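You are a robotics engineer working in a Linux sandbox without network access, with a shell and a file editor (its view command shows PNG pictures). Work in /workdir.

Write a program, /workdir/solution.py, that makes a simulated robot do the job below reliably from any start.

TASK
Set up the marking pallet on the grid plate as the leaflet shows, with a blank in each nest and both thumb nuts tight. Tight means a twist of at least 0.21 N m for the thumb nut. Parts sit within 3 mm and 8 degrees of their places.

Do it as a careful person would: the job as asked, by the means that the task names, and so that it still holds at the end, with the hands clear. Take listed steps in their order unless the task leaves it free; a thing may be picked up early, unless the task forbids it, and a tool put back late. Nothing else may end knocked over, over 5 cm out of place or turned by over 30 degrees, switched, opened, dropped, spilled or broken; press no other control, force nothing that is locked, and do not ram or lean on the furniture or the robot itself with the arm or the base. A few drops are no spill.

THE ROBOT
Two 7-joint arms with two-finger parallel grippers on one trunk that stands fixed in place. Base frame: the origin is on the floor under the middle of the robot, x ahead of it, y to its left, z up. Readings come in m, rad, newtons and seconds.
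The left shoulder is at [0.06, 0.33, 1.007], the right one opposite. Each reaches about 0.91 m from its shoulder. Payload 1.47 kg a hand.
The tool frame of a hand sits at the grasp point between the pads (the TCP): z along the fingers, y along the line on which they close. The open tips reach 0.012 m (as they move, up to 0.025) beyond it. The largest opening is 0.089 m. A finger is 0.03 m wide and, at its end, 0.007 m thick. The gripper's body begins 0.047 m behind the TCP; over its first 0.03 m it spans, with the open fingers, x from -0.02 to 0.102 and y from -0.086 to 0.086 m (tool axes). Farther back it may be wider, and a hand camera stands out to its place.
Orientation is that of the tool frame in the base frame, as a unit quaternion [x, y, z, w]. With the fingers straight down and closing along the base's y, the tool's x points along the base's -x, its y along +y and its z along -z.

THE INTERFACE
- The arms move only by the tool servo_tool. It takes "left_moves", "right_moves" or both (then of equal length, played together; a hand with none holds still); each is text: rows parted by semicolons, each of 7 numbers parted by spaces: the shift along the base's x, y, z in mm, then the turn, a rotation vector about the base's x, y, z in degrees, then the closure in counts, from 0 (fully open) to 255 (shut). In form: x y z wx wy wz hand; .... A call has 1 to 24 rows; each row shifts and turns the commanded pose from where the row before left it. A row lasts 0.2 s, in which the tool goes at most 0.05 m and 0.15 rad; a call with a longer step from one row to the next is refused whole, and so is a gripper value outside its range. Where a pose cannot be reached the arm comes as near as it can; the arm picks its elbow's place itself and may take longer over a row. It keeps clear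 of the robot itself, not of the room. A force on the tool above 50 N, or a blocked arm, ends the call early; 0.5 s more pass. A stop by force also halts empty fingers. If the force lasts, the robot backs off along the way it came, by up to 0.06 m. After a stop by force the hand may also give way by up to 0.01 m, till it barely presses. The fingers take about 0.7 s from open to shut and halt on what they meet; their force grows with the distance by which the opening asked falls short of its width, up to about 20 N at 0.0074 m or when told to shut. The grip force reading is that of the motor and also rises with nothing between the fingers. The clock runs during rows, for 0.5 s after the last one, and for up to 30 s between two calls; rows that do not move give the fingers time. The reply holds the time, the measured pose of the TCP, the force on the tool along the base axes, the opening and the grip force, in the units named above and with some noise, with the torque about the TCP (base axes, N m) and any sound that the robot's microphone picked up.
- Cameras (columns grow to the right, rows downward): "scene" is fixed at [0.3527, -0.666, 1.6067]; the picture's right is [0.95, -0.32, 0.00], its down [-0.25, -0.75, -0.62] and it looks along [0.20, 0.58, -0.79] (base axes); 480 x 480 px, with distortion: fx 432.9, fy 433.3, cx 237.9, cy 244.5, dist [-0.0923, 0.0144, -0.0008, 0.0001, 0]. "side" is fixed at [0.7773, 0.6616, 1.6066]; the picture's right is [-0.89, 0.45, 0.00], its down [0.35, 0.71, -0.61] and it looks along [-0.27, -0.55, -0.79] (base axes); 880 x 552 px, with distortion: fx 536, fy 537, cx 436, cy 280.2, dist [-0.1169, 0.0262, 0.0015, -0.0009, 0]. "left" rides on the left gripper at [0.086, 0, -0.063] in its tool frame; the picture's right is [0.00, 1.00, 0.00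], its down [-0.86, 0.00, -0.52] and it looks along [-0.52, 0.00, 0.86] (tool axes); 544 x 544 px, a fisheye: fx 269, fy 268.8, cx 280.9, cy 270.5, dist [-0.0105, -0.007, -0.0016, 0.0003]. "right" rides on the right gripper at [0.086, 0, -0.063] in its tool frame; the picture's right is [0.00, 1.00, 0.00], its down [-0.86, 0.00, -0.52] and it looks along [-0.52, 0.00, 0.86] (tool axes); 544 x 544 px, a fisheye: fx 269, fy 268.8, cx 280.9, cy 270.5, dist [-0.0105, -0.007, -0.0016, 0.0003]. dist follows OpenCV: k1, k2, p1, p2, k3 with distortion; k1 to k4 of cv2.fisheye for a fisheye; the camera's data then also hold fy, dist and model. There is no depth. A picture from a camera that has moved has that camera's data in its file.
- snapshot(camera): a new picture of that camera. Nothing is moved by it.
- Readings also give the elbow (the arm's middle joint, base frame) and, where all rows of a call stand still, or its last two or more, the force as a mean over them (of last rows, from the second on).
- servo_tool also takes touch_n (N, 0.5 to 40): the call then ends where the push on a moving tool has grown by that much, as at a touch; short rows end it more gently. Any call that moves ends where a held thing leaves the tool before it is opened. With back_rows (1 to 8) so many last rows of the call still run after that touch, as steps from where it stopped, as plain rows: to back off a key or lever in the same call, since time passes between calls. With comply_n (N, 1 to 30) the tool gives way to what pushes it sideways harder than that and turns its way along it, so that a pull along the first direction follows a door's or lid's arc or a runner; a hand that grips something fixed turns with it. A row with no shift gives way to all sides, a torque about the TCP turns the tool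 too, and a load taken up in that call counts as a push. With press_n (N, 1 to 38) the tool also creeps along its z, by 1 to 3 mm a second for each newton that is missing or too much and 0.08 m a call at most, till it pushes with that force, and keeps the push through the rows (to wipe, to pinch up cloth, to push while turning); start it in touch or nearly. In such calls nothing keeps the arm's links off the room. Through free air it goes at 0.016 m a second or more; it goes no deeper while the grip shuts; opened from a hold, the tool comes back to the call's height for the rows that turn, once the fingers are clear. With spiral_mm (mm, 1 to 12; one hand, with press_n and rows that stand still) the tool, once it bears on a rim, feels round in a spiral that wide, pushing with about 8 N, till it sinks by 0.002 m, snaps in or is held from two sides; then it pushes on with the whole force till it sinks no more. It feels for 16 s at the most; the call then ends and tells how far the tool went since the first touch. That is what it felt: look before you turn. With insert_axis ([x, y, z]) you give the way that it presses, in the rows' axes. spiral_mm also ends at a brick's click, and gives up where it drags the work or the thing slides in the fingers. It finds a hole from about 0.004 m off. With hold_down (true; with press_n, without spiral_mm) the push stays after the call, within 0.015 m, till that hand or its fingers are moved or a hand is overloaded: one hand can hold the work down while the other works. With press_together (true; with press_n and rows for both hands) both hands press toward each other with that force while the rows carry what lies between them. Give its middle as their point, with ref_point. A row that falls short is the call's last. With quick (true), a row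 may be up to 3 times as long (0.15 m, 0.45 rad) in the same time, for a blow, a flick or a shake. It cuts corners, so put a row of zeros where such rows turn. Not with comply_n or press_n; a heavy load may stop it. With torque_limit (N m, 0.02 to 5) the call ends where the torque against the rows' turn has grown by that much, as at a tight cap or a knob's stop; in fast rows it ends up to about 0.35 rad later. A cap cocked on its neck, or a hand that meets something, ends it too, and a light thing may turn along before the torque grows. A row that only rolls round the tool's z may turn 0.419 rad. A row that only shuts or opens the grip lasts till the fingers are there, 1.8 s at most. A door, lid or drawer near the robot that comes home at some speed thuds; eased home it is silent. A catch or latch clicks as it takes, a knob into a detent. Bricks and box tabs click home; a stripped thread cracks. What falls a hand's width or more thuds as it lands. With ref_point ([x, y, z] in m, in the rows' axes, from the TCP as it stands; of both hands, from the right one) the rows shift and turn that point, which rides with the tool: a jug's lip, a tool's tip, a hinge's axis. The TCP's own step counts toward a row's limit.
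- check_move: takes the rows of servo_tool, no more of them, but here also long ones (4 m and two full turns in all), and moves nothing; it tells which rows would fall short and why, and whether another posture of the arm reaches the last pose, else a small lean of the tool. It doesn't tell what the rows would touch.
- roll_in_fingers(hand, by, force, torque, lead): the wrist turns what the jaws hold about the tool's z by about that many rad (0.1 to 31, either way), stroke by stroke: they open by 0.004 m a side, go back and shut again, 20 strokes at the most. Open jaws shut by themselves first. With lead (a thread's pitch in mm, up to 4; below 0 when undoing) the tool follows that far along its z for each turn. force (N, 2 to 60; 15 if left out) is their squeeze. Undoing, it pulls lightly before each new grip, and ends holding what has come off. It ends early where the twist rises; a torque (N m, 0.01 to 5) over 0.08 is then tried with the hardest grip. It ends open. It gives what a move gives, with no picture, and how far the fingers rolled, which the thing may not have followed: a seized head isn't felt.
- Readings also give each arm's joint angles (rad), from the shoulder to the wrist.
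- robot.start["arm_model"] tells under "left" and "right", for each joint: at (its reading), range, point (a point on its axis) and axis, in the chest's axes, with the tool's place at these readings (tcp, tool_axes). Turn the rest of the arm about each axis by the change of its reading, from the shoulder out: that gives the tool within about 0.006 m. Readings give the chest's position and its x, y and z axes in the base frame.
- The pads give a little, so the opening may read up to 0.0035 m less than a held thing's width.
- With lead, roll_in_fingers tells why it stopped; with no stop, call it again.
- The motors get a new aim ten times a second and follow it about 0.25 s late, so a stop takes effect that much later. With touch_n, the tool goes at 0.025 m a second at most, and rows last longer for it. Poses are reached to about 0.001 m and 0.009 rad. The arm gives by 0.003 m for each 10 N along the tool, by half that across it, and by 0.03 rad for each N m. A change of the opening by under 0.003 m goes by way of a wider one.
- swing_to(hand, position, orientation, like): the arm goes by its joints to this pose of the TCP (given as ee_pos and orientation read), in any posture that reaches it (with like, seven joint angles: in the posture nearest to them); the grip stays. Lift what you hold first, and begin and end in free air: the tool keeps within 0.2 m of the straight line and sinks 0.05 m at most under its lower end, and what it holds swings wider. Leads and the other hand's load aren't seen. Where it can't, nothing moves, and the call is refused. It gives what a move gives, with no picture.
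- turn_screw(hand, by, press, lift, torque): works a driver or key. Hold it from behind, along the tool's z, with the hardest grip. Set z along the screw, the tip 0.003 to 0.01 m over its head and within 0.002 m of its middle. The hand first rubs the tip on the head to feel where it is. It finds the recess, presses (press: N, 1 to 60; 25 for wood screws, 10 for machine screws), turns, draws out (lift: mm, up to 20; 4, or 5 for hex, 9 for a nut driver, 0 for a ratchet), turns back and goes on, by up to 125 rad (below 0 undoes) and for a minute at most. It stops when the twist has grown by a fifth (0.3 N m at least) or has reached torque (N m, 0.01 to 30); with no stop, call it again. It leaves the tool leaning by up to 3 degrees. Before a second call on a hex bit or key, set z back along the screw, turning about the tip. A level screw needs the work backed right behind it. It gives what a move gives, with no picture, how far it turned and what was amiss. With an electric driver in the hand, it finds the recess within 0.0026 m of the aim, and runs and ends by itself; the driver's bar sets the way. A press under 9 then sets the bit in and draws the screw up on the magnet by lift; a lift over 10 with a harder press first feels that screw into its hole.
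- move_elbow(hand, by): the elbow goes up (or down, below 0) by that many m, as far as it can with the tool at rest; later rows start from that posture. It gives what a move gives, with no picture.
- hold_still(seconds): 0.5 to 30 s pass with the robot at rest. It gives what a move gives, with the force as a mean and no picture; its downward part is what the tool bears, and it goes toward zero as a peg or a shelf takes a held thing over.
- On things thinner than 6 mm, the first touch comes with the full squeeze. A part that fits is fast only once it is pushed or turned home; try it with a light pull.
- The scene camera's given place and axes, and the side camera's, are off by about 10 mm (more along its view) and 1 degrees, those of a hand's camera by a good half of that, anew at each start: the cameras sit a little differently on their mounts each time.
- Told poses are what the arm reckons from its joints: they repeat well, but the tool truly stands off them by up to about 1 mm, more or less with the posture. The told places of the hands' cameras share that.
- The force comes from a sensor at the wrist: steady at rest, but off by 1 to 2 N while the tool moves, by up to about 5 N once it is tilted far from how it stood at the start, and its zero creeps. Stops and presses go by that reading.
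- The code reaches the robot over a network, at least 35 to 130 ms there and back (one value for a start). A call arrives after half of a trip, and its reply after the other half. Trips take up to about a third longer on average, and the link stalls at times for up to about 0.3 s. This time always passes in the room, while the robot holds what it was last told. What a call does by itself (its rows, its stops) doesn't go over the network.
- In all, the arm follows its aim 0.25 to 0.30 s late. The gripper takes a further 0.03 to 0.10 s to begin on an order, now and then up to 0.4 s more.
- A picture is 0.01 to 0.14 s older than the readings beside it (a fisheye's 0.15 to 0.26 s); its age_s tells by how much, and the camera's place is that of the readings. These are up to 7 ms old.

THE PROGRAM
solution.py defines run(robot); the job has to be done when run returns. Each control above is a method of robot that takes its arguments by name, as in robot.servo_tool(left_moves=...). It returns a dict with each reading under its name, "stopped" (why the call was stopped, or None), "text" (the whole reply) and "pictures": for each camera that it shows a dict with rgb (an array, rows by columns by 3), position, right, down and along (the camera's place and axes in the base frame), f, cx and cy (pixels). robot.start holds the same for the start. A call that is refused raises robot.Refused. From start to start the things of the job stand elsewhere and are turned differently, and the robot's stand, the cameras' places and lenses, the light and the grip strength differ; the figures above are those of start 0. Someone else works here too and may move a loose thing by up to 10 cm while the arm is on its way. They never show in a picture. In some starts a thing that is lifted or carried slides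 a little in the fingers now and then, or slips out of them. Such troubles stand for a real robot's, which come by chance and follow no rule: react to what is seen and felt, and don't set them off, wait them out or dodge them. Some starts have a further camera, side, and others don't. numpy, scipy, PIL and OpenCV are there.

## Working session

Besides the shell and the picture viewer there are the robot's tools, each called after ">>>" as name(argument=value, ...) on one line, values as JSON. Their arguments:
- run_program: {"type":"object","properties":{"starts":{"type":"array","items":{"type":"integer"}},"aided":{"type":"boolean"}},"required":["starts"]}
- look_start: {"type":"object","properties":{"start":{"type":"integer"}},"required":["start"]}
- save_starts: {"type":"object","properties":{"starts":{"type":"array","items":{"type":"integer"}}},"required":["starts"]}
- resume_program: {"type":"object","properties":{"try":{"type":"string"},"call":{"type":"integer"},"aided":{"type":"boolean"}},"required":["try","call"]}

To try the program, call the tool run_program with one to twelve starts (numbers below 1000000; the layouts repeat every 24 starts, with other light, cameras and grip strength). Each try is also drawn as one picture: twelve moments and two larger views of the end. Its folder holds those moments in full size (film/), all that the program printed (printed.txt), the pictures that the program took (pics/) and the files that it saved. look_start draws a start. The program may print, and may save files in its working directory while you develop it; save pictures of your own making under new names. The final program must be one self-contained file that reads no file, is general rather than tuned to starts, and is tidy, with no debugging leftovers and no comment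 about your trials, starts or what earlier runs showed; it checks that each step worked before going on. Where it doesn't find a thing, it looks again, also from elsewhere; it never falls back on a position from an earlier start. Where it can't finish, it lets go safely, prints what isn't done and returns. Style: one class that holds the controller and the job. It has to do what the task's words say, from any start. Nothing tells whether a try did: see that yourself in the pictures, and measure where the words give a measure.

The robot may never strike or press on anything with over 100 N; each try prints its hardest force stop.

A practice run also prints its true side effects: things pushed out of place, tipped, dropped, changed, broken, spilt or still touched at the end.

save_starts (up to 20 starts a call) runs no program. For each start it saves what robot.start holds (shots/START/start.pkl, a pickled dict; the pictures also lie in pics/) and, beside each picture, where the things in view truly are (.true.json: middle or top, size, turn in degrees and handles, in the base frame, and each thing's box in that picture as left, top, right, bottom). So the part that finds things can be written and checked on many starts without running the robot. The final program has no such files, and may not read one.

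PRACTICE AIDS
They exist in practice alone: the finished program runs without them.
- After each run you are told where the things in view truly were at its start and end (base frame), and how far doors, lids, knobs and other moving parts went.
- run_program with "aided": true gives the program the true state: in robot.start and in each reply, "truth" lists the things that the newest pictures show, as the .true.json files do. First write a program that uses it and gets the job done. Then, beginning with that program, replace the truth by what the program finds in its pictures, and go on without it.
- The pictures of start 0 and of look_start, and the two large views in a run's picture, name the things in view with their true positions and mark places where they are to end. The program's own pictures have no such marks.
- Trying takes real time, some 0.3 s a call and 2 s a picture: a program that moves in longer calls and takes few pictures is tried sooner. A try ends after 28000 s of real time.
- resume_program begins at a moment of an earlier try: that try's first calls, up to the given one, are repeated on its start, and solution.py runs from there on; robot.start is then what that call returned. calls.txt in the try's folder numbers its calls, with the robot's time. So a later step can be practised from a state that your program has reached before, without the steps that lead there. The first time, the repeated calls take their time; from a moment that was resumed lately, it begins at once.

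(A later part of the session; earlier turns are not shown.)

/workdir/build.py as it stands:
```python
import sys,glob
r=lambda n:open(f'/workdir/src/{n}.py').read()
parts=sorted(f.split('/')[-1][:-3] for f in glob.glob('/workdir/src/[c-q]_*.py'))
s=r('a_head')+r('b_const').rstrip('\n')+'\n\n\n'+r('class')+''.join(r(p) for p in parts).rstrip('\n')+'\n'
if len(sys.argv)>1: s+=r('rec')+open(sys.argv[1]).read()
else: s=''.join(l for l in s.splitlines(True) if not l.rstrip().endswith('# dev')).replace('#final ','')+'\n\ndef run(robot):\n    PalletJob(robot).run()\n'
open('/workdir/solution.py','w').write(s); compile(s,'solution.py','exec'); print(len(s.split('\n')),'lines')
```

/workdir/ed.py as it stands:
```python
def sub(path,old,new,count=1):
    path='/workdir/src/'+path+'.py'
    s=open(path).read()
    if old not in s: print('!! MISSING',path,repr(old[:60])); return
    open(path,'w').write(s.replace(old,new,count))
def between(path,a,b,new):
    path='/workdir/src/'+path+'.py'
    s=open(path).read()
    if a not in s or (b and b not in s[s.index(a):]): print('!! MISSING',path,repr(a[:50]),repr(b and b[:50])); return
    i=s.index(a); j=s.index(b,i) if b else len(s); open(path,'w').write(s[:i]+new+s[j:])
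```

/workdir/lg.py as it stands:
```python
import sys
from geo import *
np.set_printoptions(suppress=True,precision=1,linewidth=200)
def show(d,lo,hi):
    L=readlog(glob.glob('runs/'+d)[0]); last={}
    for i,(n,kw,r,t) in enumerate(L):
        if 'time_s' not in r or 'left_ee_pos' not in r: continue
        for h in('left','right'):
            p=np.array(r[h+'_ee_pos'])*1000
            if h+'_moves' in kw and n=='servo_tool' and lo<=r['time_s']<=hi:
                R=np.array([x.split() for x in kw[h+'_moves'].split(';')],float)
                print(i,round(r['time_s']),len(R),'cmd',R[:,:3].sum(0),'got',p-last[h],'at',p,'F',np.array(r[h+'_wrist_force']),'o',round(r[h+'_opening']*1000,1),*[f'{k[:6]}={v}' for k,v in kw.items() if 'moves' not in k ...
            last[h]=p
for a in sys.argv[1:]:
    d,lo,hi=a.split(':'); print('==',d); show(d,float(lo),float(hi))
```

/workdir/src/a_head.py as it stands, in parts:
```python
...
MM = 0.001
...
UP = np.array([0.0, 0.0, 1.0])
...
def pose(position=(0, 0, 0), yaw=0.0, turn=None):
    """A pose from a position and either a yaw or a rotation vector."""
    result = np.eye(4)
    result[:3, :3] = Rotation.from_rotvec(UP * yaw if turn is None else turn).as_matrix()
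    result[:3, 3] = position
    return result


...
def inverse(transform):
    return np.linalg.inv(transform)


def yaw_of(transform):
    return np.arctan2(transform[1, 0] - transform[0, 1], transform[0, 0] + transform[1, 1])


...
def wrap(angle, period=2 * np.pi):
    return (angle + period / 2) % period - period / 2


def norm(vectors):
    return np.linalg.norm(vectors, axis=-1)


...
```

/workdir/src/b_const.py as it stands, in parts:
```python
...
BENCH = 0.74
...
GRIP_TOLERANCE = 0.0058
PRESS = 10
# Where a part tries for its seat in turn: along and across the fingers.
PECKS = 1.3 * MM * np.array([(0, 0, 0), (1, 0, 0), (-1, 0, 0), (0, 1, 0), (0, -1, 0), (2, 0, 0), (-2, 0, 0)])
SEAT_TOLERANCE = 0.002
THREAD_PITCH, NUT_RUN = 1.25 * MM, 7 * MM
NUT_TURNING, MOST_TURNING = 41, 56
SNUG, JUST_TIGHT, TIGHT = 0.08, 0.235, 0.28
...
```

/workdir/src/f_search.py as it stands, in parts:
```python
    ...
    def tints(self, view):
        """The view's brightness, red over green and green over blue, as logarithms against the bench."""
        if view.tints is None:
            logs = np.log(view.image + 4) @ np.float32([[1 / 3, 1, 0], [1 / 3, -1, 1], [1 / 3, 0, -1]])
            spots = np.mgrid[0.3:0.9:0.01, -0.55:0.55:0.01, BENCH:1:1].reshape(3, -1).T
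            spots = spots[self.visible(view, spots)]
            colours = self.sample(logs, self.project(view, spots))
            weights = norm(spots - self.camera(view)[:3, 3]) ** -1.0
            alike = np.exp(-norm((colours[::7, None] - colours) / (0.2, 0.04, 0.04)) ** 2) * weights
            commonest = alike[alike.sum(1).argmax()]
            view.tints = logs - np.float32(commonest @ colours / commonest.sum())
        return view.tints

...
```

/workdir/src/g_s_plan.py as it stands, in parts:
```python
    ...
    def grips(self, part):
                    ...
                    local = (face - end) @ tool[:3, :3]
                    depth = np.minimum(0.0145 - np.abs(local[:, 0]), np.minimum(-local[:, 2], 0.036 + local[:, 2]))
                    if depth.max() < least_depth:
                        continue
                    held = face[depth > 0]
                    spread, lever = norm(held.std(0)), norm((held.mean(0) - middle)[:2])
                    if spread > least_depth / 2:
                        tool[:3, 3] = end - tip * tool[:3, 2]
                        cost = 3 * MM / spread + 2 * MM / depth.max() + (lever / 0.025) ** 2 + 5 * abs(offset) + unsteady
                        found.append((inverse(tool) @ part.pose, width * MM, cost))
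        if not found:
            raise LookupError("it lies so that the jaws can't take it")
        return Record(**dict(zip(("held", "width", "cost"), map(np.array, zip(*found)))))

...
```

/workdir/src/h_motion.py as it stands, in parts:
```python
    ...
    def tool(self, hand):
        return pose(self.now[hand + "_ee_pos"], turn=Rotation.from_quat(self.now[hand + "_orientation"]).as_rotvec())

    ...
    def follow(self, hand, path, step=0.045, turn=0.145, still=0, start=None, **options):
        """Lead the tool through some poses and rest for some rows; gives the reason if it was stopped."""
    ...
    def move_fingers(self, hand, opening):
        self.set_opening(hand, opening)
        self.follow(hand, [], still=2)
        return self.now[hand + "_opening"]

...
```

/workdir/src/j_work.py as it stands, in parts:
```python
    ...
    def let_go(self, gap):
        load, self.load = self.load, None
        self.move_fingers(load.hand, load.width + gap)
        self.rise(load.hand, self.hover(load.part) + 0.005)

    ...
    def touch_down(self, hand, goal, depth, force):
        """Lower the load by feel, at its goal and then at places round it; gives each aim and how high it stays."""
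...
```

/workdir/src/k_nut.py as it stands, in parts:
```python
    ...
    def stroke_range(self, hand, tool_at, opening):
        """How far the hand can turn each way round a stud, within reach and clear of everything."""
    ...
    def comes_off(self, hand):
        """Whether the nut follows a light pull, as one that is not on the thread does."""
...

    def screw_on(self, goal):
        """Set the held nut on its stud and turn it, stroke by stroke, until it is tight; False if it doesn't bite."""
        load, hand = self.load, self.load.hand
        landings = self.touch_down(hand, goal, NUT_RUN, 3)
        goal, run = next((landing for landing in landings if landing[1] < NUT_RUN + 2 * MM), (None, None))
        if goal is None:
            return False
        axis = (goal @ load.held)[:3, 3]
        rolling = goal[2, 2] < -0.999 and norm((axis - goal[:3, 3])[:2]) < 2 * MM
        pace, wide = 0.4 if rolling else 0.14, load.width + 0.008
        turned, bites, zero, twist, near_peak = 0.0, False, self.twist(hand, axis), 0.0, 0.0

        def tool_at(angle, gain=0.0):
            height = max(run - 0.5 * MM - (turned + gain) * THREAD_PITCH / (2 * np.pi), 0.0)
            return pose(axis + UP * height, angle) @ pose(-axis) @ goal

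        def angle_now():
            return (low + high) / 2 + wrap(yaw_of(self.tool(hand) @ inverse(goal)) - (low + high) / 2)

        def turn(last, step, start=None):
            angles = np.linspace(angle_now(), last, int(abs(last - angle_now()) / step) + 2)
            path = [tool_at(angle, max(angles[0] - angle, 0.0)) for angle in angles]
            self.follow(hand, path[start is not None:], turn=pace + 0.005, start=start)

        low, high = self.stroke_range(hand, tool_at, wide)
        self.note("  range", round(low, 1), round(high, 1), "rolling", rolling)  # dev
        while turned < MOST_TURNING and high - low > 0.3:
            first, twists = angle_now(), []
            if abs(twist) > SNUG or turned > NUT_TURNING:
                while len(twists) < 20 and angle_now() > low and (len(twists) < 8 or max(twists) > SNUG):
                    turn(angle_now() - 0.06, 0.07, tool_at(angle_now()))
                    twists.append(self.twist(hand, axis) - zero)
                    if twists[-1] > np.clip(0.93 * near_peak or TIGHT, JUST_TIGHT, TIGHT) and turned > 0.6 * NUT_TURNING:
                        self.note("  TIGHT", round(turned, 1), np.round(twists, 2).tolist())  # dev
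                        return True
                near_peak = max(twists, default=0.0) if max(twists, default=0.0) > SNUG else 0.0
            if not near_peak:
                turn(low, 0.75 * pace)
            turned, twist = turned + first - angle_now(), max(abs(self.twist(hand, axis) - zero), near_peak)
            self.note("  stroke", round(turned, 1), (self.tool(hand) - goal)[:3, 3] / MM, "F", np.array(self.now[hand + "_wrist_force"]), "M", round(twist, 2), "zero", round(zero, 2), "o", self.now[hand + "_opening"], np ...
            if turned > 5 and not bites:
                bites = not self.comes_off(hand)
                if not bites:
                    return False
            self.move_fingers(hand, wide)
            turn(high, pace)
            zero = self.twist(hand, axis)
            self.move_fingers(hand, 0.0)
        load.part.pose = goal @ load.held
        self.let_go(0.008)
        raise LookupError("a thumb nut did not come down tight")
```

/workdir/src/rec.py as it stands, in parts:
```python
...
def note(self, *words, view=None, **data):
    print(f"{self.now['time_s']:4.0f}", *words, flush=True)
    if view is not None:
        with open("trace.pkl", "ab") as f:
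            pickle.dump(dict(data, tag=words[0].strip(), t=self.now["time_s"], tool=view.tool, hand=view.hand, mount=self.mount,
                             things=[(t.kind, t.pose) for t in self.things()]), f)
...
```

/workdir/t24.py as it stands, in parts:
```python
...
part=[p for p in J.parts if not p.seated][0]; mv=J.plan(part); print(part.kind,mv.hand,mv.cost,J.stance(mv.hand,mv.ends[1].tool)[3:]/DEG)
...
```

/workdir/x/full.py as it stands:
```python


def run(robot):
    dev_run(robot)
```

>>> run_program(starts=[96,97,98,101,103,104,106,107,109,111,115,118])

```text
start 96: the simulator could not run this start; take another

start 97: the simulator could not run this start; take another

start 98: the simulator could not run this start; take another

start 101: the simulator could not run this start; take another

start 103: the simulator could not run this start; take another

start 104: the program ran to its end; ended at 1262 s after 574 calls; force stops 0; side effects: none; picture: runs/019_start104/film.png
truly, at the start (base frame, m): grid plate middle [0.696, 0.034, 0.771], turned -86.0 degrees; locating pin middle [0.715, -0.278, 0.755], turned -126.0 degrees; locating pin middle [0.516, -0.152, 0.755], turned 75.0 degrees; locating pin middle [0.549, -0.408, 0.755], turned -81.0 degrees; locating pin middle [0.702, -0.189, 0.755], turned 42.0 degrees; locating pin middle [0.726, -0.315, 0.755], turned 162.0 degrees; locating pin middle [0.635, -0.24, 0.755], turned 61.0 degrees; camera target middle [0.443, -0.135, 0.753], turned 47.0 degrees; camera target middle [0.437, -0.069, 0.753], turned 117.0 degrees; round nest middle [0.595, 0.289, 0.747], turned -65.0 degrees; cylinder cap middle [0.459, 0.453, 0.75], turned 46.0 degrees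; oblong nest middle [0.714, 0.415, 0.747], turned -112.0 degrees; spool cover middle [0.482, 0.257, 0.75], turned 29.0 degrees; hexagon nest middle [0.87, 0.361, 0.747], turned -166.0 degrees; gland blank middle [0.773, 0.29, 0.75], turned 167.0 degrees; marking mask middle [0.504, 0.05, 0.749], turned -94.0 degrees
truly, at the end (base frame, m): grid plate middle [0.697, 0.035, 0.771], turned -86.0 degrees; locating pin middle [0.737, 0.038, 0.761], turned -165.0 degrees; locating pin middle [0.652, 0.107, 0.761], turned 127.0 degrees; locating pin middle [0.742, -0.037, 0.761], turned -31.0 degrees; locating pin middle [0.732, 0.113, 0.761], turned 60.0 degrees; locating pin middle [0.662, -0.042, 0.761], turned -178.0 degrees; locating pin middle [0.657, 0.032, 0.761], turned 15.0 degrees; camera target middle [0.665, -0.092, 0.76], turned 36.0 degrees; camera target middle [0.728, 0.163, 0.76], turned 150.0 degrees; round nest middle [0.692, 0.109, 0.767], turned -86.0 degrees; cylinder cap middle [0.693, 0.109, 0.777], turned 5.0 degrees; oblong nest middle [0.697, 0.035, 0.767], turned -86.0 degrees; spool cover middle [0.698, 0.034, 0.777], turned 94.0 degrees; hexagon nest middle [0.702, -0.039, 0.767], turned -86.0 degrees; gland blank middle [0.703, -0.039, 0.777], turned 94.0 degrees; marking mask middle [0.697, 0.036, 0.796], turned -86.0 degrees
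The pallet is set up and both thumb nuts are tight.

start 106: the simulator could not run this start; take another

start 107: the simulator could not run this start; take another

start 109: the simulator could not run this start; take another

start 111: the program ran to its end; ended at 1021 s after 523 calls; force stops 0; side effects: none; picture: runs/019_start111/film.png
truly, at the start (base frame, m): grid plate middle [0.635, 0.042, 0.771], turned -87.0 degrees; locating pin middle [0.64, -0.28, 0.755], turned -40.0 degrees; locating pin middle [0.61, -0.319, 0.755], turned 125.0 degrees; locating pin middle [0.57, -0.179, 0.755], turned -28.0 degrees; locating pin middle [0.514, -0.361, 0.755], turned 172.0 degrees; locating pin middle [0.667, -0.159, 0.755], turned 73.0 degrees; locating pin middle [0.441, 0.024, 0.755], turned 42.0 degrees; camera target middle [0.904, -0.301, 0.753], turned -41.0 degrees; camera target middle [0.626, -0.171, 0.753], turned -114.0 degrees; round nest middle [0.583, 0.402, 0.747], turned -68.0 degrees; cylinder cap middle [0.742, 0.25, 0.75], turned -18.0 degrees; oblong nest middle [0.734, 0.386, 0.747], turned 13.0 degrees; spool cover middle [0.748, 0.08, 0.75], turned -61.0 degrees; hexagon nest middle [0.565, 0.267, 0.747], turned 48.0 degrees; gland blank middle [0.461, 0.424, 0.75], turned -176.0 degrees; marking mask middle [0.497, 0.048, 0.749], turned -87.0 degrees
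truly, at the end (base frame, m): grid plate middle [0.636, 0.044, 0.771], turned -87.0 degrees; locating pin middle [0.676, 0.046, 0.761], turned -9.0 degrees; locating pin middle [0.599, -0.033, 0.761], turned 161.0 degrees; locating pin middle [0.596, 0.042, 0.761], turned -9.0 degrees; locating pin middle [0.679, -0.029, 0.761], turned -153.0 degrees; locating pin middle [0.672, 0.121, 0.761], turned 82.0 degrees; locating pin middle [0.592, 0.117, 0.761], turned 59.0 degrees; camera target middle [0.602, -0.082, 0.76], turned -22.0 degrees; camera target middle [0.669, 0.171, 0.76], turned -77.0 degrees; round nest middle [0.633, 0.118, 0.767], turned -87.0 degrees; cylinder cap middle [0.633, 0.118, 0.777], turned -45.0 degrees; oblong nest middle [0.636, 0.043, 0.767], turned 93.0 degrees; spool cover middle [0.636, 0.043, 0.777], turned -88.0 degrees; hexagon nest middle [0.64, -0.031, 0.767], turned 92.0 degrees; gland blank middle [0.64, -0.031, 0.777], turned 92.0 degrees; marking mask middle [0.636, 0.044, 0.796], turned -87.0 degrees
The pallet is set up and both thumb nuts are tight.

start 115: the simulator could not run this start; take another

start 118: the simulator could not run this start; take another
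```

```bash
cd /workdir; ls -d runs/018* runs/019* 2>/dev/null; ls runs/019_start96 2>/dev/null | head -5; for s in 104 111; do echo == $s; grep -vE "^ *[0-9]+ +(==|see|shut|held|plate|press|seat|nest|PUT|stroke|touch \[0. 0.\]|[a-z ]* False)" runs/019_start$s/notes.txt | cut -c1-150; done
```

```text
runs/019_start101
runs/019_start103
runs/019_start104
runs/019_start106
runs/019_start107
runs/019_start109
runs/019_start111
runs/019_start115
runs/019_start118
runs/019_start96
runs/019_start97
runs/019_start98
log.pkl
notes.txt
pics
printed.txt
solution.py
== 104
  79 PICK pin left tilt/twist [  0.  -28.6] cost 1.8 gap 0.016  at [ 516.5 -151.1  740. ]
 219 PICK pin right tilt/twist [28.   2.5] cost 4.6 gap 0.016  at [ 701.9 -187.7  740. ]
 248 PICK pin right tilt/twist [ 0.  66.7] cost 2.1 gap 0.016  at [ 635.  -239.4  740. ]
 272 PICK pin right tilt/twist [20.  70.2] cost 3.5 gap 0.016  at [ 715.5 -276.8  740. ]
 295 PICK pin right tilt/twist [ 0.  -1.4] cost 1.5 gap 0.016  at [ 726.4 -313.9  740. ]
 318 PICK pin right tilt/twist [20.  -5.9] cost 3.0 gap 0.016  at [ 549.5 -407.9  740. ]
 344 PICK spacer right tilt/twist [ 28.  -27.7] cost 3.2 gap 0.016  at [ 636.2 -204.5  740. ]
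 368 PICK spacer right tilt/twist [0.  4.2] cost 1.4 gap 0.016  at [ 621.4 -371.1  740. ]
 394 PICK target left tilt/twist [0.  1.6] cost 2.6 gap 0.016  at [437. -68. 740.]
 424 PICK target right tilt/twist [0. 3.] cost 2.3 gap 0.016  at [ 442.7 -134.9  740. ]
 453 PICK round nest left tilt/twist [ 0.  30.9] cost 2.6 gap 0.016  at [594.8 289.  740. ]
 482 PICK oblong nest left tilt/twist [ 10.  -28.9] cost 1.4 gap 0.016  at [713.5 415.4 740. ]
 506 PICK hexagon nest left tilt/twist [ 28.  -48.7] cost 39.8 gap 0.036 stage at [870.1 362.2 740. ]
hexagon nest: the fingers did not close on it.
 539   candidate [863.8 345.5 747. ] up 1.0 False 0.67 0.67
 539 PICK hexagon nest left tilt/twist [ 35.  -42.2] cost 38.1 gap 0.036 stage at [864.  345.4 740. ]
 562   down [ 665.5 -218.5  740. ] 1.0 0.0 [ 1.1 -0.9  0.5]
 565 PICK hexagon nest right tilt/twist [  0.  -42.1] cost 3.1 gap 0.016  at [ 665.5 -218.5  740. ]
hexagon nest: it is not where it was.
 603   candidate [ 669.2 -222.9  747. ] up 1.0 False 0.63 0.64
 603 PICK hexagon nest right tilt/twist [  0. -46.] cost 2.9 gap 0.016  at [ 669.7 -223.3  740. ]
 624 PICK round blank left tilt/twist [ 0.  -2.1] cost 2.6 gap 0.016  at [459.1 453.1 740. ]
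 654 PICK oblong blank left tilt/twist [ 10.  -51.1] cost 1.5 gap 0.016  at [482.1 257.3 740. ]
 676 PICK hexagon blank left tilt/twist [20.  19.1] cost 2.5 gap 0.016  at [772.6 290.8 740. ]
 699 PICK mask left tilt/twist [ 10.  -62.3] cost 1.5 gap 0.016  at [503.8  50.4 740. ]
 722 PICK nut left tilt/twist [ 0.  -3.1] cost 2.3 gap 0.016  at [ 575.8 -133.8  740. ]
 740   range -3.5 0.7 rolling False
 771   pull 6.4 [0.  0.1 0. ]
 945   TIGHT 41.3 [0.21, 0.17, 0.06, 0.09, 0.29]
 948 PICK nut right tilt/twist [0.  5.1] cost 3.2 gap 0.016  at [ 506.5 -368.9  740. ]
 970   range -3.4 0.8 rolling False
1001   pull 5.9 [0.  0.  0.1]
1252   TIGHT 53.9 [0.07, 0.2, 0.28]
The pallet is set up and both thumb nuts are tight.
END 1261.5
== 111
   0   check: right hand would fall short: row 6, 7, 8, 9, 10, 11, 12, 13, 14, 15 (row 6: joint 7 at its end (1 is at the shoulder); short by 0.014 m 
  90 PICK pin left tilt/twist [ 0.  -6.2] cost 1.8 gap 0.016  at [441.   23.4 740. ]
 236 PICK pin right tilt/twist [20.  -0.7] cost 3.4 gap 0.016  at [ 667.8 -159.6  740. ]
 265 PICK pin right tilt/twist [ 0.  -1.5] cost 1.5 gap 0.016  at [ 569.7 -179.1  740. ]
 289 PICK pin right tilt/twist [10.  -4.9] cost 2.4 gap 0.016  at [ 639.3 -280.7  740. ]
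 312 PICK pin right tilt/twist [ 0.  -1.1] cost 1.5 gap 0.016  at [ 609.6 -319.4  740. ]
 336 PICK pin right tilt/twist [0. 4.] cost 1.8 gap 0.016  at [ 513.8 -361.2  740. ]
 360 PICK spacer right tilt/twist [20.   6.4] cost 2.4 gap 0.016  at [ 726.4 -228.9  740. ]
 386 PICK spacer right tilt/twist [0.  6.9] cost 0.9 gap 0.016  at [ 634.9 -399.9  740. ]
 411   touch [1.1 0.7] [-0.   0.2 40.8]
 418   touch [-1.1 -0.7] [0.8 0.5 0.1]
 422 PICK target left tilt/twist [20.  -3.4] cost 3.9 gap 0.016  at [ 625.8 -171.8  740. ]
 452   touch [ 1.3 -0.3] [-0.2 -0.5 13. ]
 457   touch [-1.3  0.3] [ 1.1 -0.   1.1]
 462 PICK target right tilt/twist [35.  -1.9] cost 6.8 gap 0.016  at [ 904.  -302.7  740. ]
 494 PICK round nest left tilt/twist [ 0. 15.] cost 2.6 gap 0.016  at [582.9 401.7 740. ]
 522 PICK oblong nest left tilt/twist [  0.  -81.4] cost 1.0 gap 0.016  at [734.5 385.4 740. ]
 546 PICK hexagon nest left tilt/twist [  0.  -37.1] cost 2.7 gap 0.016  at [565.4 266.9 740. ]
 569 PICK round blank left tilt/twist [0.  6.8] cost 2.5 gap 0.016  at [742.  249.9 740. ]
 591 PICK oblong blank left tilt/twist [10.  49.8] cost 2.4 gap 0.016  at [748.2  79.  740. ]
oblong blank: it slipped out of the fingers.
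 623   candidate [731.1  78.1 750. ] up 1.0 False 0.85 0.86
 623 PICK oblong blank left tilt/twist [10.  51.2] cost 2.1 gap 0.016  at [731.2  78.  740. ]
 645 PICK hexagon blank left tilt/twist [ 0.  19.1] cost 1.3 gap 0.016  at [461.6 423.5 740. ]
 670 PICK mask left tilt/twist [  0.  -53.9] cost 0.6 gap 0.016  at [499.2  47.6 740. ]
 693 PICK nut right tilt/twist [0.  4.7] cost 5.0 gap 0.016 stage at [ 605.1 -230.8  740. ]
 716   down [505.5 -54.5 740. ] 1.0 0.0 [0.5 0.3 0.3]
 719 PICK nut left tilt/twist [ 0.  -4.2] cost 2.2 gap 0.016  at [505.5 -54.5 740. ]
 745   range -3.5 0.8 rolling True
 761   pull 6.7 [0. 0. 0.]
 882   TIGHT 50.9 [0.13, 0.15, 0.3]
 885 PICK nut right tilt/twist [0.  6.1] cost 2.3 gap 0.016  at [ 591.3 -387.1  740. ]
 907   range -3.3 0.9 rolling True
 923   pull 7.8 [0.  0.1 0. ]
1011   TIGHT 41.2 [0.2, 0.16, 0.06, 0.25, 0.37]
The pallet is set up and both thumb nuts are tight.
END 1020.6
```

View /workdir/runs/019_start104/film.png

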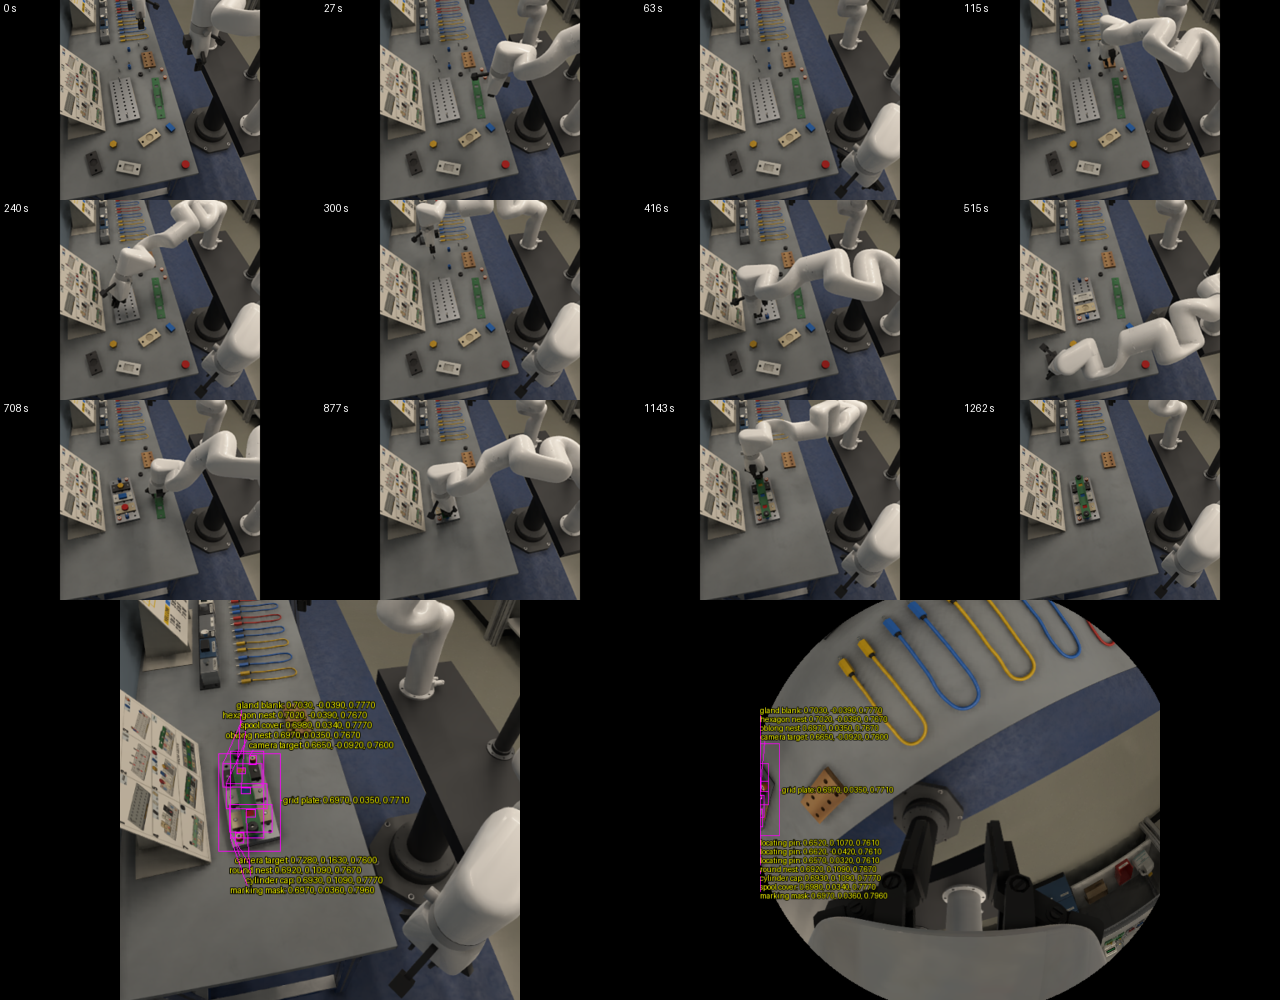

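```bash
cd /workdir && for s in 96 97 98 101 103 106 107 109 115 118 104; do d=runs/019_start$s; echo "== $s $(ls -l --time-style=+%H:%M $d/log.pkl | awk '{print $5,$6}') $(tail -n 2 $d/notes.txt | cut -c1-130 | tr '\n' '|') $(tail -n 3 $d/printed.txt | cut -c1-200)"; done; sed -n 14,24p runs/019_start104/notes.txt | cut -c1-150; python lg.py 019_start104:79:219 | cut -c1-130; df -h /workdir | tail -1; free -g
```

```text
== 96 10430367 17:45  192   plate [-1.6  0.  -0.6  0.5] support 0.7 513| 192   seat pin [0.5 0.2 0. ] support 0.4 35 merit 0.04| 
== 97 8013915 17:41  142   held [-0.6 -0.2  3.6  0. ] foot [-0.8  0.1] support 0.93 51 merit 0.37| 142   plate [ 0.2 -0.  -0.   0.2] support 0.78 918| 
== 98 7976033 17:37   79 == call 54|  79 PICK pin right tilt/twist [20.   6.5] cost 3.3 gap 0.016  at [761.7 -24.4 740. ]| 
== 101 10214644 17:47  176   held [-0.3 -0.1  3.4  0. ] foot [-0.3 -0.4] support 0.88 42 merit 0.39| 176   plate [-0.7  0.1  0.4 -1.3] support 0.88 754| 
== 103 8125173 17:41   81 PICK pin left tilt/twist [  0.  -40.7] cost 1.9 gap 0.016  at [613.  -41.6 740. ]| 129   see pin [0.1 1.1] 0.0 merit 0.33| 
== 106 9547575 17:46  190 == call 88| 190 PICK pin left tilt/twist [  0.  -58.2] cost 1.5 gap 0.016  at [449.   85.1 740. ]| 
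== 107 8446508 17:37   81 == call 54|  81 PICK pin left tilt/twist [0. 6.] cost 1.8 gap 0.016  at [561.2 -34.2 740. ]| 
== 109 7275546 17:37   83 == call 54|  83 PICK pin right tilt/twist [ 0.  -3.3] cost 1.5 gap 0.016  at [447.9 -75.4 740. ]| 
== 115 8795158 17:38  124   shut 9.9 miss [-0.3 -0.1 -0.3] grip 27.8|pin: it slipped out of the fingers.| 
== 118 7972954 17:37   80 == call 54|  80 PICK pin left tilt/twist [0.  6.1] cost 1.8 gap 0.016  at [615.3 115.2 740. ]| 
== 104 35230214 19:12 The pallet is set up and both thumb nuts are tight.|END 1261.5| The pallet is set up and both thumb nuts are tight.
  79 PICK pin left tilt/twist [  0.  -28.6] cost 1.8 gap 0.016  at [ 516.5 -151.1  740. ]
 116   see pin [0.4 0.5] 0.0 merit 0.29
 138   shut 10.0 miss [ 0.3 -0.  -0.4] grip 28.2
 179 PUT pin tilt/twist [ 0.  -5.6] gap 0.007 joints [ 0.2  0.7  0.1  1.5 -0.1  1.  -0. ]
 179   held [-0.3 -0.3  8.7  0. ] foot [-0.8  0.1] support 0.92 44 merit 0.33
 179   plate [-0.2  0.6 -0.   0.1] support 0.9 1128
 215   touch [0. 0.] [-0.2  0.1 -0.1]
 216   press -0.1 [ 0.1 -0.2 -0.3] F [-6.5  2.7 11.3]
 219   plate [-0.1  0.4  0.1 -0.2] support 0.9 1105
 219   seat pin [0.1 0.2 0. ] support 0.74 44 merit 0.45
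 219 == call 71
== 019_start104
55 109 23 cmd [-275.8 -551.   119.9] got [-276.  -550.3  119.7] at [ 419.8 -559.3  979.8] F [-0.2 -0.3  0.5] o 88.8 
57 115 24 cmd [  95.3 -707.5 -150.3] got [  95.4 -707.2 -149.6] at [ 515.8 -147.6  829.6] F [ 0.1  0.4 -0.2] o 25.6 
58 116 2 cmd [0. 0. 0.] got [-0.1 -0.2  0. ] at [ 515.7 -147.8  829.6] F [-0.1  0.7 -0.4] o 25.6 
60 136 12 cmd [  0.4   0.4 -45.7] got [  0.2   0.8 -46.2] at [ 515.9 -147.   783.4] F [-0.2  0.6 -0.4] o 25.6 touch_=7 
61 138 2 cmd [0. 0. 0.] got [ 0.1 -0.1  0.1] at [ 516.  -147.1  783.5] F [-0.1  0.3 -0.1] o 10.0 
62 141 4 cmd [ 0.  0. 45.] got [ 0.4 -0.4 45.3] at [ 516.4 -147.5  828.8] F [ 0.   0.3 -0.5] o 10.0 
64 179 13 cmd [131.5 256.5   5.7] got [131.  256.8   4.9] at [647.4 109.3 833.7] F [-0.4  0.2 -0.3] o 10.0 
66 212 4 cmd [  1.2  -0.1 -24.2] got [  1.1  -0.1 -24.1] at [648.5 109.2 809.6] F [-0.1  0.4 -0.4] o 10.0 
67 215 7 cmd [  0.1   0.  -24.1] got [ -0.1   0.1 -20.2] at [648.4 109.3 789.4] F [-0.7 -0.3  0.4] o 10.0 touch_=6 the force on th
68 216 4 cmd [0. 0. 0.] got [ 0.3 -0.3 -0.2] at [648.7 109.  789.2] F [-6.5  2.7 11.3] o 10.0 press_=10 
69 218 2 cmd [0. 0. 0.] got [-0.1  0.   0.1] at [648.6 109.  789.3] F [-0.1  0.2 -0.3] o 16.8 
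/dev/vda        252G  3.6G   78G   5% /
               total        used        free      shared  buff/cache   available
Mem:               3           0           3           0           0           3
Swap:              0           0           0
```

```bash
cd /workdir && python - <<'E'
from ed import *
sub('f_search','spots = np.mgrid[0.3:0.9:0.01, -0.55:0.55:0.01, BENCH:1:1]','spots = np.mgrid[0.3:0.9:0.015, -0.55:0.55:0.015, BENCH:1:1]')
sub('f_search','colours[::7, None]','colours[::11, None]')
E
sed -n '/^ 948 PICK/,$p' runs/019_start104/notes.txt | cut -c1-210 | awk 'NR<9 || NR>14'; sed -n '/^ 719 PICK/,/TIGHT/p' runs/019_start111/notes.txt | cut -c1-210 | awk 'NR<8 || NR>15';  sed -n '/^ 885 PICK/,/TIGHT/p' runs/019_start111/notes.txt | cut -c1-210 | tail -5
```

```text
 948 PICK nut right tilt/twist [0.  5.1] cost 3.2 gap 0.016  at [ 506.5 -368.9  740. ]
 956   see nut [-0.2  0.3] 0.0 merit 0.56
 960   shut 27.2 miss [ 0.5 -0.6 -0.2] grip 27.1
 966 PUT nut tilt/twist [ 0.  73.9] gap 0.007 joints [-2.3 -1.1  2.1  1.   0.9  1.4 -1.6]
 966   held [-0.5  0.  -7.4  0. ] foot [ 0.  -0.2] support 0.65 89 merit 0.65
 966   plate [-1.  -0.2 -0.3 -1.9] support 0.68 1439
 970   touch [0. 0.] [-0.4 -0.2  5.2]
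 970   range -3.4 0.8 rolling False
1082   stroke 24.4 [ 2.3 13.7  1.1] F [-5.4 -8.2  2. ] M 0.03 zero -0.03 o 0.0272 []
1102   stroke 28.6 [ 2.7 12.7 -1.2] F [-4.5 -8.5  0.5] M 0.01 zero -0.02 o 0.0276 []
1123   stroke 32.9 [ 1.5 11.6 -0.3] F [-7.9 -8.   0.3] M 0.0 zero -0.02 o 0.0272 []
1143   stroke 37.1 [ 2.  13.6 -0.1] F [-8.5 -9.7  1.4] M 0.04 zero -0.03 o 0.0272 []
1163   stroke 41.3 [ 2.3 14.4 -0.2] F [-0.1 -7.3  1.3] M 0.01 zero -0.01 o 0.0272 []
1188   stroke 45.5 [ 0.6 13.  -0.6] F [-5.3 -6.3  0.4] M 0.03 zero -0.02 o 0.028 [0.03, 0.02, 0.03, 0.03, -0.01, 0.02, 0.03, 0.01]
1214   stroke 49.7 [ 1.1 14.  -0.5] F [-2.2 -6.1  0.4] M 0.02 zero -0.02 o 0.0272 [0.03, 0.03, 0.03, 0.04, 0.04, 0.02, 0.02, 0.03]
1240   stroke 53.9 [ 2.5 19.2 -0.1] F [0.2 0.5 0.5] M 0.13 zero -0.03 o 0.0276 [0.03, 0.04, 0.04, 0.03, 0.02, 0.04, 0.05, 0.04]
1252   TIGHT 53.9 [0.07, 0.2, 0.28]
The pallet is set up and both thumb nuts are tight.
END 1261.5
 719 PICK nut left tilt/twist [ 0.  -4.2] cost 2.2 gap 0.016  at [505.5 -54.5 740. ]
 730   see nut [0.3 1.2] 0.0 merit 0.7
 735   shut 27.7 miss [ 0.  -0.2  0.3] grip 28.4
 741 PUT nut tilt/twist [ 0. 79.] gap 0.007 joints [ 0.4  0.5 -0.1  1.6  0.   1.   1.3]
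 741   held [-1.8  0.3  7.4  0. ] foot [-1.2 -1.6] support 0.6 92 merit 0.65
 741   plate [-0.5  0.8  0.3  0.6] support 0.72 784
 745   touch [0. 0.] [-0.2 -0.2  5.3]
 811   stroke 29.4 [ 0.1 -2.3 -0.4] F [-5.7 -3.1  0.3] M 0.02 zero 0.0 o 0.0272 []
 821   stroke 33.7 [-0.5 -2.4 -0.2] F [-7.  -1.2  0.4] M 0.03 zero 0.01 o 0.028 []
 831   stroke 38.0 [-0.2 -1.6 -0.5] F [-6.5 -2.   1.1] M 0.02 zero 0.01 o 0.0277 []
 841   stroke 42.3 [ 0.6 -0.9  0.1] F [-2.4 -3.8  0.4] M 0.01 zero -0.0 o 0.0272 []
 858   stroke 46.7 [-1.1 -1.  -0.6] F [-2.9 -3.4  0.1] M 0.0 zero 0.01 o 0.0277 [0.02, -0.0, 0.03, 0.0, 0.01, 0.0, 0.0, 0.03]
 874   stroke 50.9 [1.  0.9 0.1] F [-0.5  0.2  0.8] M 0.03 zero 0.01 o 0.0272 [0.02, 0.02, 0.03, 0.02, 0.02, 0.02, 0.02, 0.03]
 882   TIGHT 50.9 [0.13, 0.15, 0.3]
 973   stroke 28.5 [ 0.3 -0.3 -0.3] F [-0.1  0.   0.4] M 0.01 zero 0.02 o 0.0272 []
 982   stroke 32.7 [ 0.3 -0.2 -0.3] F [-0.6 -0.6  0.9] M 0.03 zero 0.01 o 0.0272 []
 992   stroke 37.0 [ 0.1 -0.1 -0.6] F [ 2.5 -2.9  0.3] M 0.01 zero 0.02 o 0.0272 []
1001   stroke 41.2 [-0.  -0.  -0.6] F [-0.4 -0.6  1.3] M 0.24 zero 0.01 o 0.028 []
1011   TIGHT 41.2 [0.2, 0.16, 0.06, 0.25, 0.37]
```

```bash
cd /workdir && python - <<'E'
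from ed import *
between('k_nut','    def screw_on(',None,'''    def screw_on(self, goal):
        """Set the held nut on its stud and turn it, stroke by stroke, until it is tight; False if it doesn't bite."""
        load, hand = self.load, self.load.hand
        landings = self.touch_down(hand, goal, NUT_RUN, 3)
        goal, run = next((landing for landing in landings if landing[1] < NUT_RUN + 2 * MM), (None, None))
        if goal is None:
            return False
        axis = (goal @ load.held)[:3, 3]
        grip, upright, wide = pose(-axis) @ goal, goal[2, 2] < -0.999, load.width + 0.008
        turned, bites, zero, twist, peak = 0.0, False, self.twist(hand, axis), 0.0, 0.0

        def tool_at(angle, gain=0.0):
            height = max(run - 0.5 * MM - (turned + gain) * THREAD_PITCH / (2 * np.pi), 0.0)
            return pose(axis + UP * height, angle) @ grip

        def angle_now():
            return (low + high) / 2 + wrap(yaw_of(self.tool(hand) @ inverse(goal)) - (low + high) / 2)

        def turn(last, speed=1.0, start=None):
            pace = 0.4 if upright and norm(grip[:2, 3]) < 2 * MM else 0.14
            angles = np.linspace(angle_now(), last, int(abs(last - angle_now()) / (speed * pace)) + 2)
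            path = [tool_at(angle, max(angles[0] - angle, 0.0)) for angle in angles]
            self.follow(hand, path[start is not None:], turn=pace + 0.005, start=start)

        low, high = self.stroke_range(hand, tool_at, wide)
        self.note("  range", round(low, 1), round(high, 1), "grip", grip[:2, 3] / MM, upright)  # dev
        while turned < MOST_TURNING and high - low > 0.3:
            first, twists = angle_now(), []
            # Near its seat the nut is turned in short steps, for the twist reads true only at rest.
            if twist > SNUG or turned > NUT_TURNING:
                while len(twists) < 20 and angle_now() > low and (len(twists) < 8 or max(twists) > SNUG):
                    turn(angle_now() - 0.06, start=tool_at(angle_now()))
                    twists.append(self.twist(hand, axis) - zero)
                    if twists[-1] > np.clip(0.93 * peak or TIGHT, JUST_TIGHT, TIGHT) and turned > 0.6 * NUT_TURNING:
                        self.note("  TIGHT", round(turned, 1), np.round(twists, 2).tolist())  # dev
                        return True
                peak = max(twists) if max(twists, default=0.0) > SNUG else 0.0
            if not peak:
                turn(low, 0.75)
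            turned, twist = turned + first - angle_now(), max(abs(self.twist(hand, axis) - zero), peak)
            push = np.array(self.now[hand + "_wrist_force"])
            self.note("  stroke", round(turned, 1), (self.tool(hand) - goal)[:3, 3] / MM, "F", push, "M", round(twist, 2), "zero", round(zero, 2), "o", self.now[hand + "_opening"], np.round(twists, 2).tolist())  # dev
            if turned > 5 and not bites:
                bites = not self.comes_off(hand)
                if not bites:
                    return False
            self.move_fingers(hand, wide)
            # The stud has pushed the hand toward its true axis.
            axis[:2] += 0.5 * GIVE * np.clip(push - self.now[hand + "_wrist_force"], -10, 10)[:2]
            if upright:
                grip[:2, 3] = 0.0
            turn(high)
            zero = self.twist(hand, axis)
            self.move_fingers(hand, 0.0)
        load.part.pose = goal @ load.held
        self.let_go(0.008)
        raise LookupError("a thumb nut did not come down tight")
''')
sub('b_const','NUT_TURNING, MOST_TURNING = 41, 56','NUT_TURNING, MOST_TURNING = 41, 100')
sub('b_const','PRESS = 10\n','PRESS = 10\n# How far the arm gives to a push across the tool, per newton.\nGIVE = 0.15 * MM\n')
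sub('g_s_plan','''+ 5 * abs(offset) + unsteady''','''+ unsteady
                        cost += abs(offset) * (100 if part.kind == "nut" else 5)''')
E
python build.py x/full.py && python t24.py && python t25.py | head -7 && (nohup sh -c 'while true; do echo $(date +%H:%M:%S) $(free -m | sed -n 2p) $(ps -eo rss --sort=-rss | sed -n 2,14p | awk "{printf \"%d \", \$1/1024}"); sleep 15; done' > /workdir/mem.log 2>&1 &)
```

```text
1700 lines
libs 90
import now 2 peak 30 rss 106 1s
views now 42 peak 332 rss 359 2s
leaflet now 73 peak 88 rss 360 4s
spot now 73 peak 146 rss 362 0s
parts now 103 peak 162 rss 367 38s
clutter now 103 peak 136 rss 367 1sTraceback (most recent call last):
  File "/workdir/t25.py", line 12, in <module>
    rep('views'); J.find_leaflet(V); rep('leaflet'); J.spot_plate(V[10]); rep('spot'); J.find_parts(V); rep('parts'); J.map_clutter(V); rep('clutter'); del V,v; rep('freed')
                                                                                                                                                                 ~~~^^^^^^^^^
  File "/workdir/t25.py", line 7, in rep
    c,p=tracemalloc.get_traced_memory(); print(n,'now',c>>20,'peak',p>>20,'rss',rss(),f'{time.time()-t0:.0f}s',flush=True); tracemalloc.reset_peak(); t0=time.time()
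                                         ~~~~~^^^^^^^^^^^^^^^^^^^^^^^^^^^^^^^^^^^^^^^^^^^^^^^^^^^^^^^^^^^^^^^^^^^^^^^^^^^^
BrokenPipeError: [Errno 32] Broken pipe
Exception ignored on flushing sys.stdout:
BrokenPipeError: [Errno 32] Broken pipe
```

```bash
cd /workdir; tail -5 mem.log; ps aux | head -20; free -m; wc -l src/*; cat build.py
```

```text
19:20:40 Mem: 3984 332 3359 13 515 3651 13 13 4 3 3 3 2 2 1 0 0 0 0
19:20:55 Mem: 3984 334 3358 13 513 3649 13 13 4 3 3 3 2 2 1 0 0 0 0
19:21:10 Mem: 3984 334 3358 13 513 3649 13 13 4 3 3 3 2 2 1 0 0 0 0
19:21:25 Mem: 3984 334 3360 13 512 3649 13 13 4 3 3 3 2 2 1 0 0 0 0
USER       PID %CPU %MEM    VSZ   RSS TTY      STAT START   TIME COMMAND
root         1  0.3  0.3  66052 13680 ?        S<Ll 07:25   2:20 /process_api --firecracker-init --addr 0.0.0.0:2024 --max-ws-buffer-size 32768 --block-local-connections --log-vsock-port 5002 --control-vsock-port 5001 --listen-vsock-port 2024 --tcp-readiness-only --auth-required
root         2  0.0  0.0      0     0 ?        S    07:25   0:00 [kthreadd]
root         3  0.0  0.0      0     0 ?        S    07:25   0:00 [pool_workqueue_release]
root         4  0.0  0.0      0     0 ?        I<   07:25   0:00 [kworker/R-rcu_gp]
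root         5  0.0  0.0      0     0 ?        I<   07:25   0:00 [kworker/R-sync_wq]
root         6  0.0  0.0      0     0 ?        I<   07:25   0:00 [kworker/R-kvfree_rcu_reclaim]
root         7  0.0  0.0      0     0 ?        I<   07:25   0:00 [kworker/R-slub_flushwq]
root         8  0.0  0.0      0     0 ?        I<   07:25   0:00 [kworker/R-netns]
root        10  0.0  0.0      0     0 ?        I<   07:25   0:00 [kworker/0:0H-kblockd]
root        13  0.0  0.0      0     0 ?        I<   07:25   0:00 [kworker/R-mm_percpu_wq]
root        14  0.0  0.0      0     0 ?        S    07:25   0:00 [ksoftirqd/0]
root        15  0.0  0.0      0     0 ?        I    07:25   0:03 [rcu_preempt]
root        16  0.0  0.0      0     0 ?        S    07:25   0:00 [rcu_exp_par_gp_kthread_worker/0]
root        17  0.0  0.0      0     0 ?        S    07:25   0:00 [rcu_exp_gp_kthread_worker]
root        18  0.0  0.0      0     0 ?        S    07:25   0:00 [migration/0]
root        19  0.0  0.0      0     0 ?        I<   07:25   0:00 [kworker/R-vmap_drain]
root        20  0.0  0.0      0     0 ?        I<   07:25   0:00 [kworker/R-vmap_drain_helpers]
root        21  0.0  0.0      0     0 ?        S    07:25   0:00 [cpuhp/0]
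root        22  0.0  0.0      0     0 ?        S    07:25   0:00 [cpuhp/1]
               total        used        free      shared  buff/cache   available
Mem:            3984         335        3360          13         512        3649
Swap:              0           0           0
  128 src/a_head.py
  127 src/b_const.py
  171 src/c_vision.py
   20 src/class.py
   27 src/d_hand.py
   70 src/e_plate.py
  194 src/f_search.py
   99 src/g_room.py
  196 src/g_s_plan.py
  155 src/h_motion.py
  169 src/i_survey.py
  148 src/j_work.py
   87 src/k_nut.py
   55 src/l_job.py
   47 src/rec.py
 1693 total
import sys,glob
r=lambda n:open(f'/workdir/src/{n}.py').read()
parts=sorted(f.split('/')[-1][:-3] for f in glob.glob('/workdir/src/[c-q]_*.py'))
s=r('a_head')+r('b_const').rstrip('\n')+'\n\n\n'+r('class')+''.join(r(p) for p in parts).rstrip('\n')+'\n'
if len(sys.argv)>1: s+=r('rec')+open(sys.argv[1]).read()
else: s=''.join(l for l in s.splitlines(True) if not l.rstrip().endswith('# dev')).replace('#final ','')+'\n\ndef run(robot):\n    PalletJob(robot).run()\n'
open('/workdir/solution.py','w').write(s); compile(s,'solution.py','exec'); print(len(s.split('\n')),'lines')
```

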